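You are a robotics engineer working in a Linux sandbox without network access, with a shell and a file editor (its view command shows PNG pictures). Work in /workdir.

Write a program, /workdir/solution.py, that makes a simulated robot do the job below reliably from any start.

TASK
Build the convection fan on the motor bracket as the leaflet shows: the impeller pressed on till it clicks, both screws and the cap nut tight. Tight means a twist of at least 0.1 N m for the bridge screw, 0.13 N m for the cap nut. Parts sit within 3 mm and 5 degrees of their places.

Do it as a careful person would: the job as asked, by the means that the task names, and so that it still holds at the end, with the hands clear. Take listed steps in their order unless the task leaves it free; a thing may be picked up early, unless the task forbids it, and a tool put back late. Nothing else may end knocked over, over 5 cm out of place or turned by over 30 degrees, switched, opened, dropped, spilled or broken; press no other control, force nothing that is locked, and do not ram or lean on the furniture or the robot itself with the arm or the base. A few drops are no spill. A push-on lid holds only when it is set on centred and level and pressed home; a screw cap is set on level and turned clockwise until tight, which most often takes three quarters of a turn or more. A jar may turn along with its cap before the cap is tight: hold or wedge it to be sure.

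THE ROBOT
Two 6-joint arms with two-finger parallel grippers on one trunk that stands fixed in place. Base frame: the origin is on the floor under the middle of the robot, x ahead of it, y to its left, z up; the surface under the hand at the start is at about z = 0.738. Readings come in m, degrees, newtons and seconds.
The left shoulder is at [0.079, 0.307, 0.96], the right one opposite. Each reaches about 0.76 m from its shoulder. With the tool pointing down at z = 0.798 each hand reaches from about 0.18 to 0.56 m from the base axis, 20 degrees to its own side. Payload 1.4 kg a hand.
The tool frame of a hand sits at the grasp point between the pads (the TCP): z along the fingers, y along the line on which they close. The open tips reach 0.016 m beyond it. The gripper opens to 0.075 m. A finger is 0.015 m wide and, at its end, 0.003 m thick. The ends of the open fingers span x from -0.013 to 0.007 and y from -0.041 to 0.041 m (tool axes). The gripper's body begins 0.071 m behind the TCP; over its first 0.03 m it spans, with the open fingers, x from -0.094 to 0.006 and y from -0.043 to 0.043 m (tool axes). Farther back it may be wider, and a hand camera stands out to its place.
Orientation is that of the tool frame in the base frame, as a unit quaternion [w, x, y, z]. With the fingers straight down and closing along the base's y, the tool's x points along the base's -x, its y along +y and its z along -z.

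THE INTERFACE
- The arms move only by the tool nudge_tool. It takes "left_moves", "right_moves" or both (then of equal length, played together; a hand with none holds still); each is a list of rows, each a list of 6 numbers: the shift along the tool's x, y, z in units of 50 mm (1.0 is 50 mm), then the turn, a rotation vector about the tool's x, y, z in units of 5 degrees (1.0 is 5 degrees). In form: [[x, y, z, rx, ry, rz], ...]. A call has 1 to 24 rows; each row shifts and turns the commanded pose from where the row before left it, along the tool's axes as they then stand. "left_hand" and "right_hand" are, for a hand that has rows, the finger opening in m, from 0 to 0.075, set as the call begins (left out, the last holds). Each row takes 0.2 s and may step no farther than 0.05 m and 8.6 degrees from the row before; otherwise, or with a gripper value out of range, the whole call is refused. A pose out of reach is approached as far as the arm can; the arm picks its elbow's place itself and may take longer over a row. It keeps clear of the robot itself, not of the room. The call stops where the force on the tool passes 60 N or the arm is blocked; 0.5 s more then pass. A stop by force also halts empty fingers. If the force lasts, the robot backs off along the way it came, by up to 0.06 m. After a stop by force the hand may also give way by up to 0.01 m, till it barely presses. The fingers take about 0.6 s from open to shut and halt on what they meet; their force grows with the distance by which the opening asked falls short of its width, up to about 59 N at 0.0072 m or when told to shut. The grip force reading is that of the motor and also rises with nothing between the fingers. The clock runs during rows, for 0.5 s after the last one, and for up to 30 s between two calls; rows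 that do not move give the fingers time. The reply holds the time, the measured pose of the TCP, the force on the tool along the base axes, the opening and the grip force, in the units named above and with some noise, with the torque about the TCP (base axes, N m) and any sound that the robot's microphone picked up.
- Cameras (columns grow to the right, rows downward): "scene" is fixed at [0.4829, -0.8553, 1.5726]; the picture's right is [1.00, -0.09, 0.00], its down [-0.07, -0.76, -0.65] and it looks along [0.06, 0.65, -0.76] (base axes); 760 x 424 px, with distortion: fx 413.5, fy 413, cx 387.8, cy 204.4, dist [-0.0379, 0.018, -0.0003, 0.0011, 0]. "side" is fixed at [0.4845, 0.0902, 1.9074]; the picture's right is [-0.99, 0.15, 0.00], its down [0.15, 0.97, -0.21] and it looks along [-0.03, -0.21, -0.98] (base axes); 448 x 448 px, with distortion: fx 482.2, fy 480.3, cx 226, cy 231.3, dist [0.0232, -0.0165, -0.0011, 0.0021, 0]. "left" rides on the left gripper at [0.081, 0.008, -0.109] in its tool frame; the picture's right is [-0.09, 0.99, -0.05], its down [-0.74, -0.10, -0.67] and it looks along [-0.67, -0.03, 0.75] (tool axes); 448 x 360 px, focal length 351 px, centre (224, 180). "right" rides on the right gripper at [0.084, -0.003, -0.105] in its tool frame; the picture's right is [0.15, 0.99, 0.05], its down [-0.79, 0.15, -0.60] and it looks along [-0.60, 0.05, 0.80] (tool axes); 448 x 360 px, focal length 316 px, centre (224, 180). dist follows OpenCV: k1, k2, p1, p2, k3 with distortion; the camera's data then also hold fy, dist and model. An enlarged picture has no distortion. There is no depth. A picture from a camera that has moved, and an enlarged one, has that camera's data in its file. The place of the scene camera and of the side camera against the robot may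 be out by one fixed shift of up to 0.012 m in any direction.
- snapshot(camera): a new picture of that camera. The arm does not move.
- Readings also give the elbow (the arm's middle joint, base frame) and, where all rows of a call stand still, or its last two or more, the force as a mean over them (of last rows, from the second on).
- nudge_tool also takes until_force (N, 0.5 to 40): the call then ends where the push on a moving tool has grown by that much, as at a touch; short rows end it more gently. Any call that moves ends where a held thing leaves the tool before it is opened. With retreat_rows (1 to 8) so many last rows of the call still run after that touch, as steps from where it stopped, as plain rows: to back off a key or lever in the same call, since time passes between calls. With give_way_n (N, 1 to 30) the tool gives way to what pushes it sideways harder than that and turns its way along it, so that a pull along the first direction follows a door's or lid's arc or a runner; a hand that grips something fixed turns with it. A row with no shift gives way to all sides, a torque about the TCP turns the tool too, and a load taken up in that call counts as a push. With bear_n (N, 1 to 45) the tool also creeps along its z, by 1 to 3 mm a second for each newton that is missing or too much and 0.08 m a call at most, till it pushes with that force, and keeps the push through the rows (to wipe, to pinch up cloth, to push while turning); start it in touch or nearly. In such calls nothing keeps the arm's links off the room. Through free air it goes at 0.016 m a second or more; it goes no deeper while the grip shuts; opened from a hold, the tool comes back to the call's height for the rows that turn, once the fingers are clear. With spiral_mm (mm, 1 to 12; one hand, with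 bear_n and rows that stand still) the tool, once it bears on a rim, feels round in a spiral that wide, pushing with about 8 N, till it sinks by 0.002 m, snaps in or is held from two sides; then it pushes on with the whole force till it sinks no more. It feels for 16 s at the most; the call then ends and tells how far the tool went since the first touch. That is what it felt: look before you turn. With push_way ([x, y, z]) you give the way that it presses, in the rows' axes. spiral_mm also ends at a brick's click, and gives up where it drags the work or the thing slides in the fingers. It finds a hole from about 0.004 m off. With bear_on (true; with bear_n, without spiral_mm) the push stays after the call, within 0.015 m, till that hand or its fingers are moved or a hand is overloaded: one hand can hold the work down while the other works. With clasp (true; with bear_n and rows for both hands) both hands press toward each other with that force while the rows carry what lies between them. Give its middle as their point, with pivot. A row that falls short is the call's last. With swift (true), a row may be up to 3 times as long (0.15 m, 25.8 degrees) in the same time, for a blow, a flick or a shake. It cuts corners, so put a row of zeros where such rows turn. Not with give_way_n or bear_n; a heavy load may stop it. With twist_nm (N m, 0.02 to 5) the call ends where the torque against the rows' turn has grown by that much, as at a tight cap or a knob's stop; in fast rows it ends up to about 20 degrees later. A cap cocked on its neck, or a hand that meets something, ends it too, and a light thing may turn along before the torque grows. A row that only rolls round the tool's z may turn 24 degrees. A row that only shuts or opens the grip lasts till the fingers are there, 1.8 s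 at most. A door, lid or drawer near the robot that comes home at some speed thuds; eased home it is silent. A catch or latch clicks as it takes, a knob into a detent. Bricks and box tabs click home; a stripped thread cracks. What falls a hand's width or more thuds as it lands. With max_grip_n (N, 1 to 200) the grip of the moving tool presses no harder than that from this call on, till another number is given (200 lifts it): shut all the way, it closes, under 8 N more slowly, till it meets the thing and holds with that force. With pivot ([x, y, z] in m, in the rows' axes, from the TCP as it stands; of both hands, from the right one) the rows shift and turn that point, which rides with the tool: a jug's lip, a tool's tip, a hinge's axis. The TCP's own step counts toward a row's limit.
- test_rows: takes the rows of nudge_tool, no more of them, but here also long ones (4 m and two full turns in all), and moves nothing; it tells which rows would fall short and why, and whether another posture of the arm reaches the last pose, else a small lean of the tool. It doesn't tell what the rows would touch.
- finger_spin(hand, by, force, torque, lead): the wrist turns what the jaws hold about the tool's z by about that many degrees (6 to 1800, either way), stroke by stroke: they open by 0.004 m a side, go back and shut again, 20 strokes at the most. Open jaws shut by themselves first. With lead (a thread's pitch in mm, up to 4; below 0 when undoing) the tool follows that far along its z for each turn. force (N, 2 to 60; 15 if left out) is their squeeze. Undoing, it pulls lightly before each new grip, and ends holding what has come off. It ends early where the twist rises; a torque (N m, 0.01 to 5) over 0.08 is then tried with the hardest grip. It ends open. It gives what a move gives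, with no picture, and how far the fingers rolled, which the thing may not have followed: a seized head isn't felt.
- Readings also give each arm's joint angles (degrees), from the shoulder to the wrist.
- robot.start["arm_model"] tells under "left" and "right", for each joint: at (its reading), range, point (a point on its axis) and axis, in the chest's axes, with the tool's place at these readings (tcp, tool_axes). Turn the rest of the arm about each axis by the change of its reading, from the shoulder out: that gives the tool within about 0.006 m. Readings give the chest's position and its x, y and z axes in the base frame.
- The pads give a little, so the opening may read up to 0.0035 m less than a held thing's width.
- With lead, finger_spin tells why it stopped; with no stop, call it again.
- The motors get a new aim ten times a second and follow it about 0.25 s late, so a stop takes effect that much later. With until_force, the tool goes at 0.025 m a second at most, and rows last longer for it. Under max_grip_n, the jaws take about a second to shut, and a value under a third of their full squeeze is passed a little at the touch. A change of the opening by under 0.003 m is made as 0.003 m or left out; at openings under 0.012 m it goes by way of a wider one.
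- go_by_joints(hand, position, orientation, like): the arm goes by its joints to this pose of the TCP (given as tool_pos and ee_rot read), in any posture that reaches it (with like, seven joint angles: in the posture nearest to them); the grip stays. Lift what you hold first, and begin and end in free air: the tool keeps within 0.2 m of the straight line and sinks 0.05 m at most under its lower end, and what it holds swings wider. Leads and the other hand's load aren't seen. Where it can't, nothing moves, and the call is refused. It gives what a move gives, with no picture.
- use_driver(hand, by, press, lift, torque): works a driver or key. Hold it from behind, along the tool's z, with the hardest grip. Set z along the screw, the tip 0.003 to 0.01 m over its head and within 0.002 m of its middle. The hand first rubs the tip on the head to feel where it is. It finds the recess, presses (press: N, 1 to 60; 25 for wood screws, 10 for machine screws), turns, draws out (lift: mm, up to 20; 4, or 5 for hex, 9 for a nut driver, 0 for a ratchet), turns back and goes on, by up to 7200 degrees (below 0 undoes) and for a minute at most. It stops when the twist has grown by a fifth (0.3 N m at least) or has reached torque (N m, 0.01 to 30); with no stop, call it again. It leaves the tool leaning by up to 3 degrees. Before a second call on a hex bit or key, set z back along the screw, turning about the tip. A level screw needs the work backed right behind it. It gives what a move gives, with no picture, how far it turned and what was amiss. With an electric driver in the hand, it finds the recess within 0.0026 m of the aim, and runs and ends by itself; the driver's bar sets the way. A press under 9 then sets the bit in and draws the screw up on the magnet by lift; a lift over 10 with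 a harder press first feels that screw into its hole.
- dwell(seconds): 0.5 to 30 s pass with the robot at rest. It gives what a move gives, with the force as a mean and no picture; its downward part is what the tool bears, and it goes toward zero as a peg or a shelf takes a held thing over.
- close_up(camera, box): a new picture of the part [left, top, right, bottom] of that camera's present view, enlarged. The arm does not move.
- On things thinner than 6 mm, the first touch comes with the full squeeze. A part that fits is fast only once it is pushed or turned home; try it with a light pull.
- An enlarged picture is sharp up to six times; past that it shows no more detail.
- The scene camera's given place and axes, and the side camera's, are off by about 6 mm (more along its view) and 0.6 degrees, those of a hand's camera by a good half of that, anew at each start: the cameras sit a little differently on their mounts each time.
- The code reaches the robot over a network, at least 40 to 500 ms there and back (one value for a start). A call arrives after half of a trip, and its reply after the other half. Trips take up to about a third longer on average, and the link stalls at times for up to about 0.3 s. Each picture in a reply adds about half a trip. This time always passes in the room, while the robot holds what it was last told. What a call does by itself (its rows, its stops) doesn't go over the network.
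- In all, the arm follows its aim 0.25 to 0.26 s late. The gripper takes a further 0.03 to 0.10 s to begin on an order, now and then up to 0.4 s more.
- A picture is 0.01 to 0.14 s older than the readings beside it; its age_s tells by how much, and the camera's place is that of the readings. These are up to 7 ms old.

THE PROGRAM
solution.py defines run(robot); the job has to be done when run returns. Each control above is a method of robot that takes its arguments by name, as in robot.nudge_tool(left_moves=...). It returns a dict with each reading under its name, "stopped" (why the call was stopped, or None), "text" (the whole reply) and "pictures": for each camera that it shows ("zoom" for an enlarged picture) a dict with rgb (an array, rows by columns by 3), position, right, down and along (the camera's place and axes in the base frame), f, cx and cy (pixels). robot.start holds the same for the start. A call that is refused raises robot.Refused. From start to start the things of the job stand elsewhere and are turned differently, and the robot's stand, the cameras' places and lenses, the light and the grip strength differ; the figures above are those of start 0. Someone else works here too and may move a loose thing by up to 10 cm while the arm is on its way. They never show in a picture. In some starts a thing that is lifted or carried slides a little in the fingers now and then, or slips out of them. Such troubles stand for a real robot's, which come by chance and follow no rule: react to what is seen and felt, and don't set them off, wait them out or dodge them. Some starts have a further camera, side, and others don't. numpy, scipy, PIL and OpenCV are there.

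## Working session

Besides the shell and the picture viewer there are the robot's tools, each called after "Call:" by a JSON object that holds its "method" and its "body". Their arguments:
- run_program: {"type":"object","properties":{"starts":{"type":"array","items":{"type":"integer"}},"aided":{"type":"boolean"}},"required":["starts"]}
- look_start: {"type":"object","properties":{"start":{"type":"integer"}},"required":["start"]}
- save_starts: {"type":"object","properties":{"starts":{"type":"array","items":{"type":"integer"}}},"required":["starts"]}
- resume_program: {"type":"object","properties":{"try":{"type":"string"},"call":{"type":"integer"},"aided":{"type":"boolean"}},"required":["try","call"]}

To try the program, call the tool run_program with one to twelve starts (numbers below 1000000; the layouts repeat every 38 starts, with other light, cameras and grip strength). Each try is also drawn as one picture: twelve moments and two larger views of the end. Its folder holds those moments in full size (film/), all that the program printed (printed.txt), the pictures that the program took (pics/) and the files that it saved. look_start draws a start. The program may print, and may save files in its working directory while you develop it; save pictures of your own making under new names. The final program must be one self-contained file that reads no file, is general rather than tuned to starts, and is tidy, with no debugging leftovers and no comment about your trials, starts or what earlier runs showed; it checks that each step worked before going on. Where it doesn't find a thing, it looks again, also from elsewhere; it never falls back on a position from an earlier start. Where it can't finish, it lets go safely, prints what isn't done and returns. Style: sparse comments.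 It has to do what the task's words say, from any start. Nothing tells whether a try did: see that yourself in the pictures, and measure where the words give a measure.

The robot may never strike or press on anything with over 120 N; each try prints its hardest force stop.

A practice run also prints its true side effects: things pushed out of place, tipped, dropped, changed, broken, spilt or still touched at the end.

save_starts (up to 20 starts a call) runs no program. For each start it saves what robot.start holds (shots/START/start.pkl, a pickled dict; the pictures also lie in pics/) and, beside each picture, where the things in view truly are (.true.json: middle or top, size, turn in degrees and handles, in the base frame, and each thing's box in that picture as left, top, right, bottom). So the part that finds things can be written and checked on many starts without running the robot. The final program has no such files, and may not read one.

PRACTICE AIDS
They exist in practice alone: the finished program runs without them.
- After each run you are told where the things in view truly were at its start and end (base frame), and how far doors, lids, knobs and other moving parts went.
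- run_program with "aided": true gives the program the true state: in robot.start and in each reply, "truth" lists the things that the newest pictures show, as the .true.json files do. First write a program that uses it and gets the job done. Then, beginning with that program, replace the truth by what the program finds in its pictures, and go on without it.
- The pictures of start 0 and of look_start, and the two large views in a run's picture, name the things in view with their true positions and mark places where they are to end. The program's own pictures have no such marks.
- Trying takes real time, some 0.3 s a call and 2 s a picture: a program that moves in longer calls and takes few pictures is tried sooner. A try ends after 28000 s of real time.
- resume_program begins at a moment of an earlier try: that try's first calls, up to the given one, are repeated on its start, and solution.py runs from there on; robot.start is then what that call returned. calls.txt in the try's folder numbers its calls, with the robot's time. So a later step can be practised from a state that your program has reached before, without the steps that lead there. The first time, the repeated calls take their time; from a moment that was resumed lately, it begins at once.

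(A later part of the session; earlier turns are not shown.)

```bash
cd /workdir && ls && wc -l src/*.py dev/*.py && cat build.sh lg.sh ed.py && ls runs
```

```text
__pycache__
build.sh
dev
ed.py
lg.sh
mont.py
pics
runs
shots
show.py
solution.py
src
start0
   133 src/a_geom.py
   108 src/b_shapes.py
    55 src/c_parts.py
   157 src/d_vision.py
    94 src/e_belief.py
   244 src/f_arm.py
   101 src/g_world.py
   100 src/h_space.py
   193 src/i_plan.py
   213 src/j_skills.py
    38 dev/base0.py
    82 dev/base1.py
    42 dev/cal.py
    33 dev/cal2.py
  1398 dev/core.py
    83 dev/debug.py
    24 dev/dims.py
    46 dev/dims2.py
    18 dev/e1.py
    11 dev/e10.py
    27 dev/e2.py
    33 dev/e3.py
    31 dev/e4.py
    33 dev/e5.py
    29 dev/e6.py
    32 dev/e7.py
    30 dev/e8.py
    25 dev/e9.py
  1481 dev/lib.py
    98 dev/vis0.py
  4992 total
#!/bin/bash
cd /workdir; cat src/*.py > dev/core.py; cat dev/core.py dev/debug.py > dev/lib.py
if [ -n "$1" ]; then cat dev/lib.py "$@" > solution.py; else cp dev/core.py solution.py; fi
python3 -m py_compile solution.py
#!/bin/bash
# lg.sh START [RUN]
R=$(ls -d /workdir/runs/$2*_start$1 | tail -1); grep -v -E "  fit|  trim|^ +[~^]+$" $R/log.txt | sed 's/np.float64//g' | cut -c1-200
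def sub(f,a,b,n=1):
    f='/workdir/'+(f if '/' in f else 'src/'+f); s=open(f).read()
    assert s.count(a)>=1 and (n==0 or s.count(a)==n),(f,a,s.count(a)); open(f,'w').write(s.replace(a,b))
def cut(f,a,b,new):
    f='/workdir/'+(f if '/' in f else 'src/'+f); s=open(f).read(); i=s.index(a); j=s.index(b,i) if b else len(s); open(f,'w').write(s[:i]+new+s[j:])
001_start0
003_start2
004_start2
005_start0
006_start5
007_start5
008_start1
009_start14
010_start14
010_start3
010_start8
011_start0
012_start3
013_start14
014_start3
015_start3
016_start0
016_start3
016_start5
017_start5
018_start5
019_start1
020_start1
020_start15
```

```bash
cd /workdir && cat src/a_geom.py src/b_shapes.py src/c_parts.py
```

```text
"""Builds the convection fan. Lengths are in metres, except the part drawings, which are in millimetres."""
import itertools

import cv2
import numpy as np
from numpy.linalg import inv, norm, solve
from scipy.spatial import ConvexHull, cKDTree
from scipy.spatial.transform import Rotation

MM = 1e-3
DEG = np.pi / 180
UP = np.array([0.0, 0.0, 1.0])


class Trouble(Exception):
    """A step did not work out."""


# ---------------------------------------------------------------- geometry

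def rot(vector):
    return cv2.Rodrigues(np.array(vector, float))[0]


def pose(place=(0, 0, 0), axes=None):
    T = np.eye(4)
    T[:3, 3] = place
    if axes is not None:
        T[:3, :3] = axes
    return T


def yawed(angle, place=(0, 0, 0)):
    return pose(place, rot(UP * angle))


def yaw_of(T):
    return np.arctan2(T[1, 0], T[0, 0])


def bearing(vector):
    return np.arctan2(vector[1], vector[0])


def wrap(angle, period=2 * np.pi):
    return (angle + period / 2) % period - period / 2


def apply(T, points):
    return np.asarray(points, float) @ T[:3, :3].T + T[:3, 3]


def twist(x):
    return pose(x[:3], rot(x[3:]))


def untwist(T):
    w = np.array([T[2, 1] - T[1, 2], T[0, 2] - T[2, 0], T[1, 0] - T[0, 1]]) / 2
    if T[0, 0] + T[1, 1] + T[2, 2] < 2.9999:
        w = Rotation.from_matrix(T[:3, :3]).as_rotvec()
    return np.concatenate([T[:3, 3], w])


def angle_between(a, b):
    return np.arctan2(norm(np.cross(a, b)), np.dot(a, b))


def swing(a, b):
    """The least rotation that takes direction a to direction b."""
    axis = np.cross(a, b)
    return rot(axis / max(norm(axis), 1e-12) * angle_between(a, b))


def between(A, B, share):
    turn = untwist(inv(A) @ B)[3:]
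    return pose(A[:3, 3] + share * (B[:3, 3] - A[:3, 3]), A[:3, :3] @ rot(turn * share))


def hand_axes(heading, tilt=0.0, lean=0.0):
    """Fingers down, then tilted toward the heading and leant to its side."""
    return rot(UP * heading) @ rot([lean, 0, 0]) @ rot([0, -tilt, 0]) @ np.diag([-1.0, 1.0, -1.0])


# ---------------------------------------------------------------- kinematics

JOINT_AXES = np.array([[0, 0, 1], [0, 1, 0], [0, 1, 0], [0, 1, 0], [0, 0, -1], [1, 0, 0]], float)
LINKS = np.array([[0.02, 0, 0], [0, 0, 0.264], [0.245, 0, 0.06], [0.074, 0, 0], [0, 0, 0], [0.1663, 0, -0.044]])
FLANGE = np.array([[0, 0, 1], [0, 1, 0], [-1, 0, 0]], float)
LOWEST = np.array([-100, -60, -69, -85, -84, -115]) * DEG
HIGHEST = np.array([100, 110, 80, 85, 84, 115]) * DEG


def chain(q, base):
    """The joints' places and axes, and the tool's pose."""
    p, R, places, axes = base, np.eye(3), [], []
    for axis, link, angle in zip(JOINT_AXES, LINKS, q):
        places.append(p)
        axes.append(R @ axis)
        R = R @ rot(axis * angle)
        p = p + R @ link
    return np.array(places), np.array(axes), pose(p, R @ FLANGE)


def forward(q, base):
    return chain(q, base)[2]


def jacobian(q, base, point=(0, 0, 0)):
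    places, axes, T = chain(q, base)
    return np.vstack([np.cross(axes, apply(T, point) - places).T, axes.T])


def inverse(T, base):
    R = T[:3, :3] @ FLANGE.T
    wrist = T[:3, 3] - R @ LINKS[5] - base
    q1 = bearing(wrist)
    M = rot(-UP * q1) @ R
    pitch, q5 = np.arctan2(-M[2, 0], M[0, 0]), -np.arcsin(np.clip(M[1, 0], -1, 1))
    q6 = np.arctan2(-M[1, 2], M[1, 1])
    r = np.hypot(wrist[0], wrist[1]) - LINKS[0, 0] - LINKS[3, 0] * np.cos(pitch)
    z = wrist[2] + LINKS[3, 0] * np.sin(pitch)
    a, b = LINKS[1, 2], np.hypot(LINKS[2, 0], LINKS[2, 2])
    bend = np.arccos(min(1.0, max(-1.0, (r * r + z * z - a * a - b * b) / (2 * a * b))))
    q2 = np.arctan2(r, z) - np.arctan2(b * np.sin(bend), a + b * np.cos(bend))
    q3 = bend - np.arctan2(LINKS[2, 0], LINKS[2, 2])
    return np.array([q1, q2, q3, pitch - q2 - q3, q5, q6])


def slack(q):
    """How far the nearest joint is from its end."""
    return min((q - LOWEST).min(), (HIGHEST - q).min())


# ---------------------------------------------------------------- shapes

def spread(length, gap, least, most):
    n = int(np.clip(length / gap, least, most))
    return (np.arange(n) + 0.5) / max(n, 1)


class Lines:
    """Straight edges that hide nothing."""
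    solid, tone = False, None

    def __init__(self, pairs):
        self.pairs = np.array(pairs, float) * MM

    def edges(self, eye, gap):
        points, ways = [], []
        for a, b in self.pairs:
            length = norm(b - a)
            share = spread(length, gap, 0, 24)[:, None]
            points.append(a + share * (b - a))
            ways.append(0 * share + (b - a) / length)
        return np.vstack(points), np.vstack(ways)


class Hull:
    """A convex solid round some corners."""

    def __init__(self, corners):
        self.corners = np.array(corners, float) * MM
        self.planes = np.unique(ConvexHull(self.corners).equations.round(9), axis=0)

    def distance(self, points):
        return (self.planes[:, :3] @ points.T + self.planes[:, 3:]).max(0)

    def hides(self, eye, points, margin):
        rate = (points - eye) @ self.planes[:, :3].T + 1e-15
        t = (margin - self.planes[:, 3] - self.planes[:, :3] @ eye) / rate
        return np.where(rate < 0, t, 0).max(1) < np.where(rate > 0, t, 1).min(1).clip(max=1)


class Box(Hull, Lines):
    solid = True

    def __init__(self, xs, ys, zs, tone=None, turn=0.0):
        corners = np.array(list(itertools.product(xs, ys, zs)), float) @ rot(UP * turn).T
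        Hull.__init__(self, corners)
        Lines.__init__(self, [corners[[i, i | bit]] for i in range(8) for bit in (1, 2, 4) if not i & bit])
        self.tone = tone

    def skin(self, gap):
        sides = self.corners[[4, 2, 1]] - self.corners[0]
        grid = np.array(list(itertools.product(*(np.linspace(0, 1, int(norm(s) / gap) + 2) for s in sides))))
        return self.corners[0] + grid[((grid == 0) | (grid == 1)).any(1)] @ sides


class Round:
    """An upright cylinder; without height, a mere circle."""

    def __init__(self, radius, zs, tone=None, x=0.0, bore=0.0):
        self.radius, self.bore, self.tone = radius * MM, bore * MM, tone
        self.low, self.high = np.broadcast_to(zs, 2) * MM
        self.centre = np.array([x * MM, 0, 0])
        self.solid = self.high > self.low

    def circle(self, radius, z, gap):
        a = spread(2 * np.pi * radius, gap, 8, 56) * 2 * np.pi
        out = np.column_stack([np.cos(a), np.sin(a), 0 * a])
        return self.centre + radius * out + UP * z, out[:, [1, 0, 2]] * [-1, 1, 0]

    def edges(self, eye, gap):
        parts = [self.circle(r, self.high, gap) for r in (self.radius, self.bore) if r]
        offset = eye - self.centre
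        if self.solid and norm(offset[:2]) > self.radius:
            parts.append(self.circle(self.radius, self.low, gap))
            seen = (self.high - self.low) * norm(offset[:2]) / norm(offset)
            z = self.low + spread(seen, gap, 0, 20)[:, None] * (self.high - self.low)
            for side in (1, -1):
                a = bearing(offset) + side * np.arccos(self.radius / norm(offset[:2]))
                parts.append((self.centre + self.radius * np.array([np.cos(a), np.sin(a), 0]) + z * UP, 0 * z + UP))
        return np.vstack([p[0] for p in parts]), np.vstack([p[1] for p in parts])

    def hides(self, eye, points, margin):
        ray, e = points - eye, (eye - self.centre)[:2]
        a, b = (ray[:, :2] ** 2).sum(1) + 1e-15, ray[:, :2] @ e
        half = np.sqrt(np.maximum(b * b - a * (e @ e - (self.radius + margin) ** 2), 0))
        ends = np.sort((np.array([[self.low - margin], [self.high + margin]]) - eye[2]) / (ray[:, 2] + 1e-15), 0)
        enter, leave = np.maximum((-b - half) / a, ends[0]).clip(0), np.minimum((-b + half) / a, ends[1]).clip(max=1)
        half = np.sqrt(np.maximum(b * b - a * (e @ e - self.bore ** 2), 0))
        return (enter < leave) & ((enter < (-b - half) / a) | (leave > (-b + half) / a))

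    def skin(self, gap):
        rings = [(self.radius, z) for z in np.linspace(self.low, self.high, int((self.high - self.low) / gap) + 2)]
        rings += [(r, self.high) for r in np.arange(self.radius - gap, self.bore, -gap)]
        return np.vstack([self.circle(r, z, gap)[0] for r, z in rings])


def path(*corners):
    return Lines(list(zip(corners, corners[1:])))


def patch(xs, ys, z):
    return path(*[(xs[i], ys[j], z) for i, j in ((0, 0), (0, 1), (1, 1), (1, 0), (0, 0))])


def vanes(count, radii, half, zs, tone):
    return [Box(radii, (-half, half), zs, tone, 2 * np.pi * k / count) for k in range(count)]


# ---------------------------------------------------------------- part drawings

DRAWINGS = {
    'bracket': [Box((-79.7, 79.7), (-54.8, 54.8), (4, 7), 'grey'), patch((25, 75.2), (-48.5, -39.4), 7),
                Round(10.95, (7, 18), 'brass', bore=4.2), Round(3.95, (7, 33.8), 'brass', -55),
                Round(4.35, (7, 58), 'steel', 26, 2.55), Round(4.35, (7, 58), 'steel', -26, 2.55)],
    'rotor': [Round(4, (0.7, 16), 'steel'), Round(15, (15.9, 34), 'steel'), Round(14, 35), Round(4, (35, 64.2), 'steel'),
              Round(3, (65, 107.4), 'steel'), Round(2.9, (107.2, 117.2), 'steel'), Round(2, 118.7)],
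    'long spacer': [Round(8, (0, 16), 'blue', bore=5.1)],
    'stator': [Box((-36, 36), (-27, 27), (0, 20), 'black'), Round(16.1, 20), Round(4.85, 20, x=26),
               Round(4.85, 20, x=-26), Box((39, 66), (-17, 17), (2, 27), 'copper'),
               Box((36, 64), (19, 27), (0, 20), 'black'), Box((36, 64), (-27, -19), (0, 20), 'black'),
               Box((37.7, 68), (17, 19), (0, 29)), Box((37.7, 68), (-19, -17), (0, 29))],
    'short spacer': [Round(8, (0, 12), 'brass', bore=5.1)],
    'bush': [Round(8, (0, 10.5), 'white', bore=4.4)],
    'bridge': [Box((-37, 37), (-11, 11), (0, 9), 'grey'), Round(8.95, 9, 'brass', bore=4.15),
               Round(3.15, 9, x=26), Round(3.15, 9, x=-26)],
    'screw': [Round(2.9, (1.5, 12.2), 'steel'), Round(2, 0), Round(5.5, (12.2, 15.4), 'steel'), Round(4, 16.4)],
    'disc': [Round(27, (0, 1.5), 'white'), Round(8, (1.5, 12), 'white', bore=3.25)] + vanes(6, (14, 25.9), 0.62, (1.5, 11), 'white'),
    'collar': [Round(8, (0, 12), 'black', bore=3.3)],
    'impeller': [Round(68, (0, 2), 'black'), Round(11.9, (2, 15), 'black', bore=3.1)] + vanes(8, (42, 67.3), 0.5, (2, 18), 'black'),
    'washer': [Round(11, (0, 4), 'red', bore=3.3)],
    'nut': [Round(13.2, (0, 12), 'brass')],
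    'rest': [Box((-19.3, 19.3), (-19.3, 19.3), (0, 4), 'wood'), Box((-19.3, 19.3), (-5.8, 5.8), (4, 12), 'wood')],
}
SYMMETRY = {'bracket': 360 * DEG, 'stator': 360 * DEG, 'bridge': 180 * DEG, 'rest': 180 * DEG, 'disc': 60 * DEG,
            'impeller': 45 * DEG}
LYING_SCREW = pose([0, 0, 2.45 * MM], rot([0, 76 * DEG, 0]))
WEIGHTS = {'bracket': 6.0, 'stator': 4.0, 'rotor': 1.3, 'impeller': 1.0, 'bridge': 0.4, 'nut': 0.3}

# Where a part may be gripped: x and z of the point between the pads, the width, the floor under the tips, a cost.
GRIPS = {'bracket': [(0, 13, 22, 7, 0), (26, 40, 9, 7, 1), (-26, 40, 9, 7, 1)],
         'rotor': [(0, 53, 8, 0, 0), (0, 85, 6, 0, 1), (0, 25, 30, 0, 2)],
         'stator': [(16, 13, 54, 0, 0)], 'bridge': [(0, 5, 22, 0, 0), (14, 5, 22, 0, 0.5), (-14, 5, 22, 0, 0.5)],
         'long spacer': [(0, 11, 16, 0, 0)], 'short spacer': [(0, 7, 16, 0, 0)], 'bush': [(0, 6, 16, 0, 0)],
         'collar': [(0, 7, 16, 0, 0)], 'screw': [(0, 13.8, 11, -1.3, 0)], 'disc': [(0, 7, 52, 0.5, 0)],
         'impeller': [(0, 9, 24, 2, 0)], 'washer': [(0, 2, 22, -3, 0), (0, 2, 22, -1.5, 1)], 'nut': [(0, 7, 26.5, 0, 0)]}

# A finger by height: z, the x of its back edge, its thickness.
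FINGER = ((16.3, -5.1, 2.7), (1, -18.6, 5.4), (-11.1, -26.3, 7.55), (-29, -37.6, 14.85), (-44, -52, 21), (-68, -92, 24))
FRONT = 6


def finger_lines(width):
    half = width / MM / 2
    return [path(*[(back, side * half, z) for z, back, _ in FINGER[3::-1]], (FRONT, side * half, FINGER[0][0]),
                 *[(FRONT, side * (half + thick), z) for z, _, thick in FINGER[:5]]) for side in (1, -1)]


FINGER_HULLS = [Hull([(x, y, z) for z, back, thick in rows for x in (FRONT, back) for y in (0, thick)])
                for rows in (FINGER[:3], FINGER[2:5], FINGER[4:])]
HAND_HULLS = [Box((-94, 6), (-45, 45), (-92, -68)), Box((-92, -14), (-30, 30), (-200, -92)),
              Box((-118, -60), (-30, 30), (-200, -135))]
```

```bash
cd /workdir && cat src/d_vision.py src/e_belief.py src/g_world.py
```

```text
# ---------------------------------------------------------------- pictures

class View:
    """A picture, freed of distortion, and the frame of the camera that took it."""

    def __init__(self, picture, frame):
        self.frame, self.f = frame, picture['f']
        self.centre = np.array([picture['cx'], picture['cy']]) - 0.5
        self.rgb = np.asarray(picture['rgb'], np.uint8)
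        if 'dist' in picture:
            ideal = np.array([[self.f, 0, self.centre[0]], [0, self.f, self.centre[1]], [0, 0, 1]])
            lens = ideal.copy()
            lens[1, 1] = picture.get('fy', self.f)
            self.rgb = cv2.undistort(self.rgb, lens, np.array(picture['dist'], float), None, ideal)
        self.size = np.array(self.rgb.shape[1::-1])
        self.soft = cv2.GaussianBlur(self.rgb.astype(np.float32) + 25, (0, 0), 0.7)
        self.maps = {}

    def pixels(self, points):
        return points[..., :2] / np.maximum(points[..., 2:], 1e-3) * self.f + self.centre

    def inside(self, pixels, border=3):
        return ((pixels > border) & (pixels < self.size - 1 - border)).all(-1)

    def project(self, T, points, ways):
        """Pixels and normals of edge points."""
        u = self.pixels(apply(T, points))
        t = self.pixels(apply(T, points + ways * 1e-5)) - u
        return u, t[:, ::-1] * [1, -1] / (norm(t, axis=1)[:, None] + 1e-15)

    def nearest_edges(self, u, normals, reach):
        """For each pixel, the offset along its normal to the likeliest edge, and that edge's clearness."""
        steps = np.arange(-2 * reach - 2, 2 * reach + 3) * 0.5
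        line = u[:, None] + steps[None, :, None] * normals[:, None]
        along = normals[:, None, ::-1] * [-1, 1]
        colour = sum(cv2.remap(self.soft, (line + k * along).astype(np.float32), None, cv2.INTER_CUBIC,
                               borderMode=cv2.BORDER_REPLICATE) for k in (-2.4, -1.2, 0, 1.2, 2.4))
        slope = norm(colour[:, 2:] - colour[:, :-2], axis=2) / colour.mean((1, 2))[:, None]
        before, here, after, steps = slope[:, :-2], slope[:, 1:-1], slope[:, 2:], steps[2:-2]
        clear = ((here > before) & (here >= after)) * here ** 2 / (here ** 2 + 0.05 ** 2)
        rows, best = np.arange(len(u)), (clear * here ** 0.25 * np.exp(-2 * (steps / reach) ** 2)).argmax(1)
        a, b, c = before[rows, best], here[rows, best], after[rows, best]
        return steps[best] + np.clip(0.25 * (a - c) / np.minimum(a - 2 * b + c, -1e-6), -0.25, 0.25), clear[rows, best]

    def edge_maps(self, shrink):
        """Eight maps of how clearly an edge with that normal runs through each pixel."""
        if shrink not in self.maps:
            image = cv2.GaussianBlur(np.log(self.soft), (0, 0), 0.5 * shrink)[::shrink, ::shrink]
            gx, gy = cv2.Sobel(image, -1, 1, 0) / 8, cv2.Sobel(image, -1, 0, 1) / 8
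            xx, xy, yy = (gx * gx).sum(2), (gx * gy).sum(2), (gy * gy).sum(2)
            maps = []
            for a in np.arange(8) * np.pi / 8:
                across = xx * np.cos(a) ** 2 + xy * np.sin(2 * a) + yy * np.sin(a) ** 2
                clear = across / (across + 5 * (xx + yy - across) + 0.3 * cv2.dilate(xx + yy, None) + 0.025 ** 2)
                clear = clear.astype(np.float32)
                maps.append(cv2.GaussianBlur(clear, (0, 0), 0.8) - 0.5 * cv2.blur(clear, (15, 15)))
            self.maps[shrink] = np.array(maps)
        return self.maps[shrink]

    def slide(self, u, normals, reach, shrink):
        """How well an outline matches at each shift up to reach: the shifts and their scores."""
        maps, n = self.edge_maps(shrink), int(np.ceil(reach / shrink))
        kinds = np.round(np.arctan2(normals[:, 1], normals[:, 0]) / np.pi * 8).astype(int) % 8
        total = np.zeros((2 * n + 1, 2 * n + 1), np.float32)
        for kind, (x, y) in zip(kinds, np.round(u / shrink).astype(int).tolist()):
            x0, y0 = max(x - n, 0), max(y - n, 0)
            piece = maps[kind, y0:max(y + n + 1, 0), x0:max(x + n + 1, 0)]
            if piece.size:
                total[y0 - y + n:y0 - y + n + piece.shape[0], x0 - x + n:x0 - x + n + piece.shape[1]] += piece
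        return np.stack(np.meshgrid(*[np.arange(-n, n + 1) * shrink] * 2), -1), total / len(u)


def outline(shapes, T, gap):
    """Points and directions of the edges that a camera sees of shapes at pose T in its frame."""
    eye = inv(T)[:3, 3]
    edges = [shape.edges(eye, gap) for shape in shapes]
    points, ways = np.vstack([e[0] for e in edges]), np.vstack([e[1] for e in edges])
    keep = ~covered(shapes, eye, points, -0.03 * MM)
    return points[keep], ways[keep]


def covered(shapes, eye, points, margin):
    hidden = np.zeros(len(points), bool)
    for shape in shapes:
        if getattr(shape, 'solid', True):
            hidden |= shape.hides(eye, points, margin)
    return hidden


def pixel_rates(view, T, points, normals):
    """How the pixels move along their normals with a twist of the thing."""
    p = apply(T, points)
    pull = np.column_stack([normals, -(normals * p[:, :2]).sum(1) / p[:, 2]]) * (view.f / p[:, 2:]) @ T[:3, :3]
    return np.hstack([pull, np.cross(points, pull)])


class Fit:
    """The pose in a camera's frame at which a drawing best matches the picture's edges, near an expected pose."""

    def __init__(self, view, shapes, T, expected, spread_, hidden, reaches):
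        self.T, self.score, self.count = T, 0.0, 0
        stiff = inv(spread_ + np.eye(6) * 1e-12)
        for k, reach in enumerate(reaches):
            scale = view.f / T[2, 3]
            if k % 3 == 0:
                points, ways = outline(shapes, T, 4 / scale)
                keep = view.inside(view.pixels(apply(T, points))) & ~hidden(apply(T, points))
                points, ways, self.share = points[keep], ways[keep], keep.mean()
                if len(points) < 10:
                    return
            u, normals = view.project(T, points, ways)
            miss, clear = view.nearest_edges(u, normals, reach)
            rates, home, x = pixel_rates(view, T, points, normals), untwist(inv(T) @ expected), np.zeros(6)
            noise = np.hypot(0.3, 0.07 * MM * scale)
            width = max(reach / 4, 1.3 * noise)
            for _ in range(4):
                weight = clear / (1 + ((miss - rates @ x) / width) ** 2) ** 1.5 / noise ** 2 / (1.5 + len(u) / 80)
                self.info, pull = rates.T @ (rates * weight[:, None]), rates.T @ (weight * miss)
                x = solve(self.info + stiff, pull + stiff @ home)
            T = T @ twist(x)
        self.T, self.pull, self.count = T, pull - self.info @ x, len(u)
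        self.score = np.mean(clear * (abs(miss - rates @ x) < 0.5 + 1.2 * noise))
        self.strain = (home - x) @ stiff @ (home - x)

    def good(self, least):
        return self.score > least and self.strain < 40 and self.count > 24


def match(view, shapes, expected, spread_, hidden, turns=(0.0,), tries=2):
    """Searches round the expected pose, as far as its spread allows, and gives the best Fit or None."""
    starts = []
    for turn in turns:
        T = expected @ yawed(turn)
        points, ways = outline(shapes, T, 4 * T[2, 3] / view.f)
        middle = np.tile(points.mean(0), (2, 1))
        rates = pixel_rates(view, T, middle, np.eye(2))
        turned = np.kron(np.eye(2), rot(-UP * turn))
        own = turned @ spread_ @ turned.T
        blur = rates @ own @ rates.T + np.eye(2)
        reach = min(3.5 * np.sqrt(np.linalg.eigvalsh(blur)[1]), 200)
        u, normals = view.project(T, points, ways)
        keep = view.inside(u, -reach / 3) & ~hidden(apply(T, points))
        if keep.sum() < 10:
            continue
        shrink = int(np.clip(np.ptp(u[keep], axis=0).max() / 70, 1, max(1, min(reach / 8, 3))))
        shifts, score = view.slide(u[keep], normals[keep], reach, shrink)
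        score -= 0.004 * ((shifts @ inv(blur)) * shifts).sum(-1)
        peaks = score >= cv2.dilate(score, np.ones((5, 5), np.uint8))
        for k in np.argsort(-score[peaks])[:tries]:
            step = own @ rates.T @ solve(blur, shifts[peaks][k])
            starts.append((score[peaks][k], T @ twist(step), T, own, shrink))
    starts.sort(key=lambda start: -start[0])
    fits = [Fit(view, shapes, T, home, own, hidden, (3 + 2 * shrink, 2 + 2 * shrink, 3 + shrink, 4, 3, 3))
            for score, T, home, own, shrink in starts[:tries + len(turns) // 3] if score > 0.7 * starts[0][0]]
    return max((fit for fit in fits if fit.count), key=lambda fit: fit.score - 0.003 * fit.strain, default=None)


# ---------------------------------------------------------------- what is known

class Belief:
    """One Kalman filter over the errors of the arms, the cameras and the places of the things."""

    def __init__(self):
        self.x, self.P = np.zeros(0), np.zeros((0, 0))

    def add(self, deviations):
        slots = list(range(len(self.x), len(self.x) + len(deviations)))
        self.x, self.P = np.pad(self.x, (0, len(slots))), np.pad(self.P, (0, len(slots)))
        self.P[slots, slots] = np.square(deviations)
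        return slots

    def fade(self, slots, keep, noise):
        self.x[slots] *= keep
        self.P[slots] *= keep
        self.P[:, slots] *= keep
        self.P[np.ix_(slots, slots)] += noise

    def slopes(self, quantity, slots):
        value, H = quantity(), []
        for slot in slots:
            self.x[slot] += 1e-6
            H.append((quantity() - value) / 1e-6)
            self.x[slot] -= 1e-6
        return value, np.array(H).T

    def relation(self, a, b):
        """The pose of frame b in frame a, and its covariance."""
        T, slots = inv(a.pose()) @ b.pose(), sorted(set(a.slots()) ^ set(b.slots()))
        H = self.slopes(lambda: untwist(inv(a.pose() @ T) @ b.pose()), slots)[1]
        return T, H @ self.P[np.ix_(slots, slots)] @ H.T

    def learn(self, quantity, slots, info, pull=0.0):
        """Takes in that the quantity is about zero, with that information matrix."""
        before = self.x.copy()
        for _ in range(2):
            value, H = self.slopes(quantity, slots)
            PH = self.P[:, slots] @ H.T
            gain = PH @ inv(np.eye(len(value)) + info @ H @ PH[slots])
            self.x = before + gain @ (pull - info @ (value + H @ (before - self.x)[slots]))
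        self.P -= gain @ info @ PH.T
        self.P = (self.P + self.P.T) / 2


def deviations(across, up, tilt, turn):
    return np.array([across * MM, across * MM, up * MM, tilt * DEG, tilt * DEG, turn * DEG])


class Frame:
    """A pose, known with some error, against a parent frame."""

    def __init__(self, belief, parent, T, errors):
        self.belief, self.parent, self.T, self.own = belief, parent, T, belief.add(errors)

    def fix(self, parent, T):
        self.parent, self.T = parent, inv(parent.pose()) @ T
        self.belief.fade(self.own, 0, 0)

    def doubt(self, errors, axes=np.eye(3), pivot=np.zeros(3)):
        """The covariance of errors along axes of the base frame and about a point of this one."""
        M = np.kron(np.eye(2), self.pose()[:3, :3].T @ axes)
        M[:3, 3:] = np.cross(pivot, M[3:, 3:].T).T
        return M @ np.diag(np.square(errors)) @ M.T

    def loosen(self, doubt):
        self.T = self.local()
        self.belief.x[self.own] = 0
        self.belief.fade(self.own, 1, doubt)

    def local(self):
        return self.T @ twist(self.belief.x[self.own])

    def pose(self):
        return self.local() if self.parent is None else self.parent.pose() @ self.local()

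    def place(self, point=(0, 0, 0)):
        return apply(self.pose(), point)

    def slots(self):
        return self.own + ([] if self.parent is None else self.parent.slots())


class Thing(Frame):
    def __init__(self, kind, shapes, *placing):
        super().__init__(*placing)
        self.kind, self.shapes, self.weight = kind, shapes, WEIGHTS.get(kind, 0)
        self.skin = np.vstack([shape.skin(5 * MM) for shape in shapes if shape.solid])
        self.middle = (self.skin.min(0) + self.skin.max(0)) / 2
        self.height = self.skin[:, 2].max()
        self.size = norm(self.skin - self.middle, axis=1).max()


# ---------------------------------------------------------------- the bench

class Bench:
    """The cameras, the arms and the things, and the ways to measure where they are."""

    def __init__(self, robot):
        self.robot, self.belief, self.things = robot, Belief(), []
        self.top = Frame(self.belief, None, pose(UP * 0.738), deviations(0, 8, 0.05, 0))
        self.arms = [Arm(robot, side, self.belief) for side in ('left', 'right')]
        self.lenses = robot.start['pictures']
        self.cameras = {arm.side: arm.camera for arm in self.arms}
        self.clutter = np.zeros((0, 3))
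        self.fixed = [name for name in self.lenses if name not in self.cameras]
        for name in self.fixed:
            self.cameras[name] = Frame(self.belief, None, camera_pose(self.lenses[name]), deviations(8, 11, 0.6, 0.6))

    def level(self):
        return self.top.place()[2]

    def add(self, kind, T, errors, shapes=None):
        thing = Thing(kind, shapes or DRAWINGS[kind], self.belief, self.top, inv(self.top.pose()) @ T, np.zeros(6))
        thing.loosen(thing.doubt(errors, pivot=thing.middle * [1, 1, thing.kind == 'screw']))
        self.things.append(thing)
        return thing

    def shoot(self, camera, box=None):
        if box is None:
            picture = self.robot.snapshot(camera=camera)['pictures'][camera]
        else:
            picture = self.robot.close_up(camera=camera, box=[int(round(b)) for b in box])['pictures']['zoom']
        for arm in self.arms:
            if arm.side == camera:
                axes = (camera_pose(picture) @ inv(arm.mount))[:3, :3]
                arm.q = inverse(pose(picture['position'] - axes @ arm.mount[:3, 3], axes), arm.base)
        return View(picture, self.cameras[camera])

    def zoom(self, camera, point, radius):
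        """An enlarged picture of a ball round the point, or None if that is out of sight."""
        lens = self.lenses[camera]
        size, p = np.array(np.shape(lens['rgb'])[1::-1]), apply(inv(self.cameras[camera].pose()), point)
        u = p[:2] / max(p[2], 1e-3)
        u = u * (1 + lens.get('dist', [0])[0] * min(u @ u, 1)) * lens['f'] + [lens['cx'], lens['cy']]
        if (u < 0).any() or (u > size).any():
            return None
        half = size / 2 * np.clip(2 * radius / p[2] * lens['f'] / size.min(), 1 / 6, 1)
        if half[0] > 0.45 * size[0]:
            return self.shoot(camera)
        u = np.clip(u, half, size - half)
        return self.shoot(camera, np.concatenate([u - half, u + half]))

    def hider(self, view, *ignored):
        """A test for whether points in the camera's frame are hidden by the hands or by other things."""
        C = view.frame.pose()
        others = [(thing, inv(thing.pose()) @ C) for thing in self.things if thing not in ignored]

        def hidden(points):
            out = np.zeros(len(points), bool)
            rays = points / norm(points, axis=1)[:, None]
            for thing, T in others:
                middle = apply(inv(T), thing.middle)
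                if (middle @ middle - (rays @ middle) ** 2).min() < (thing.size + 2 * MM) ** 2:
                    out |= covered(thing.shapes, T[:3, 3], apply(T, points - rays * 0.8 * MM), 0.3 * MM)
            for arm in self.arms:
                out |= arm.hides(C[:3, 3], apply(C, points), arm.camera is view.frame)
            return out
        return hidden

    def take(self, view, frame, fit):
        slots = sorted(set(view.frame.slots()) ^ set(frame.slots()))
        self.belief.learn(lambda: untwist(inv(view.frame.pose() @ fit.T) @ frame.pose()), slots, fit.info, fit.pull)

    def compare(self, view, thing, doubt=0):
        T, spread_ = self.belief.relation(view.frame, thing)
        if T[2, 3] < 0.03:
            return None
        spread_ = spread_ + doubt
        n = int(min(np.sqrt(spread_[5, 5]) * 2.5, SYMMETRY.get(thing.kind, 0) / 2) / (5 * DEG))
        return match(view, thing.shapes, T, spread_, self.hider(view, thing), np.arange(-n, n + 1) * 5 * DEG)

    def measure(self, view, thing, doubt=None, least=0.45):
        """Looks for a thing at its expected place, or shifted as by doubt, and learns from it. Tells if it is there."""
        if view is None:
            return False
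        fit = self.compare(view, thing)
        if doubt is not None and (fit is None or fit.score < 0.8 or fit.strain > 20):
            shifted = self.compare(view, thing, doubt)
            if shifted and shifted.good(least) and not (fit and fit.good(shifted.score - 0.07) and fit.strain < 25):
                thing.loosen(doubt)
                fit = shifted
        if fit and fit.good(least):
            self.take(view, thing, fit)
            return True
        return False

    def measure_fingers(self, arm, view):
        T, spread_ = self.belief.relation(view.frame, arm)
        fit = match(view, finger_lines(arm.width), T, spread_, lambda points: np.zeros(len(points), bool))
        if fit and fit.score > 0.5:
            self.take(view, arm, fit)
```

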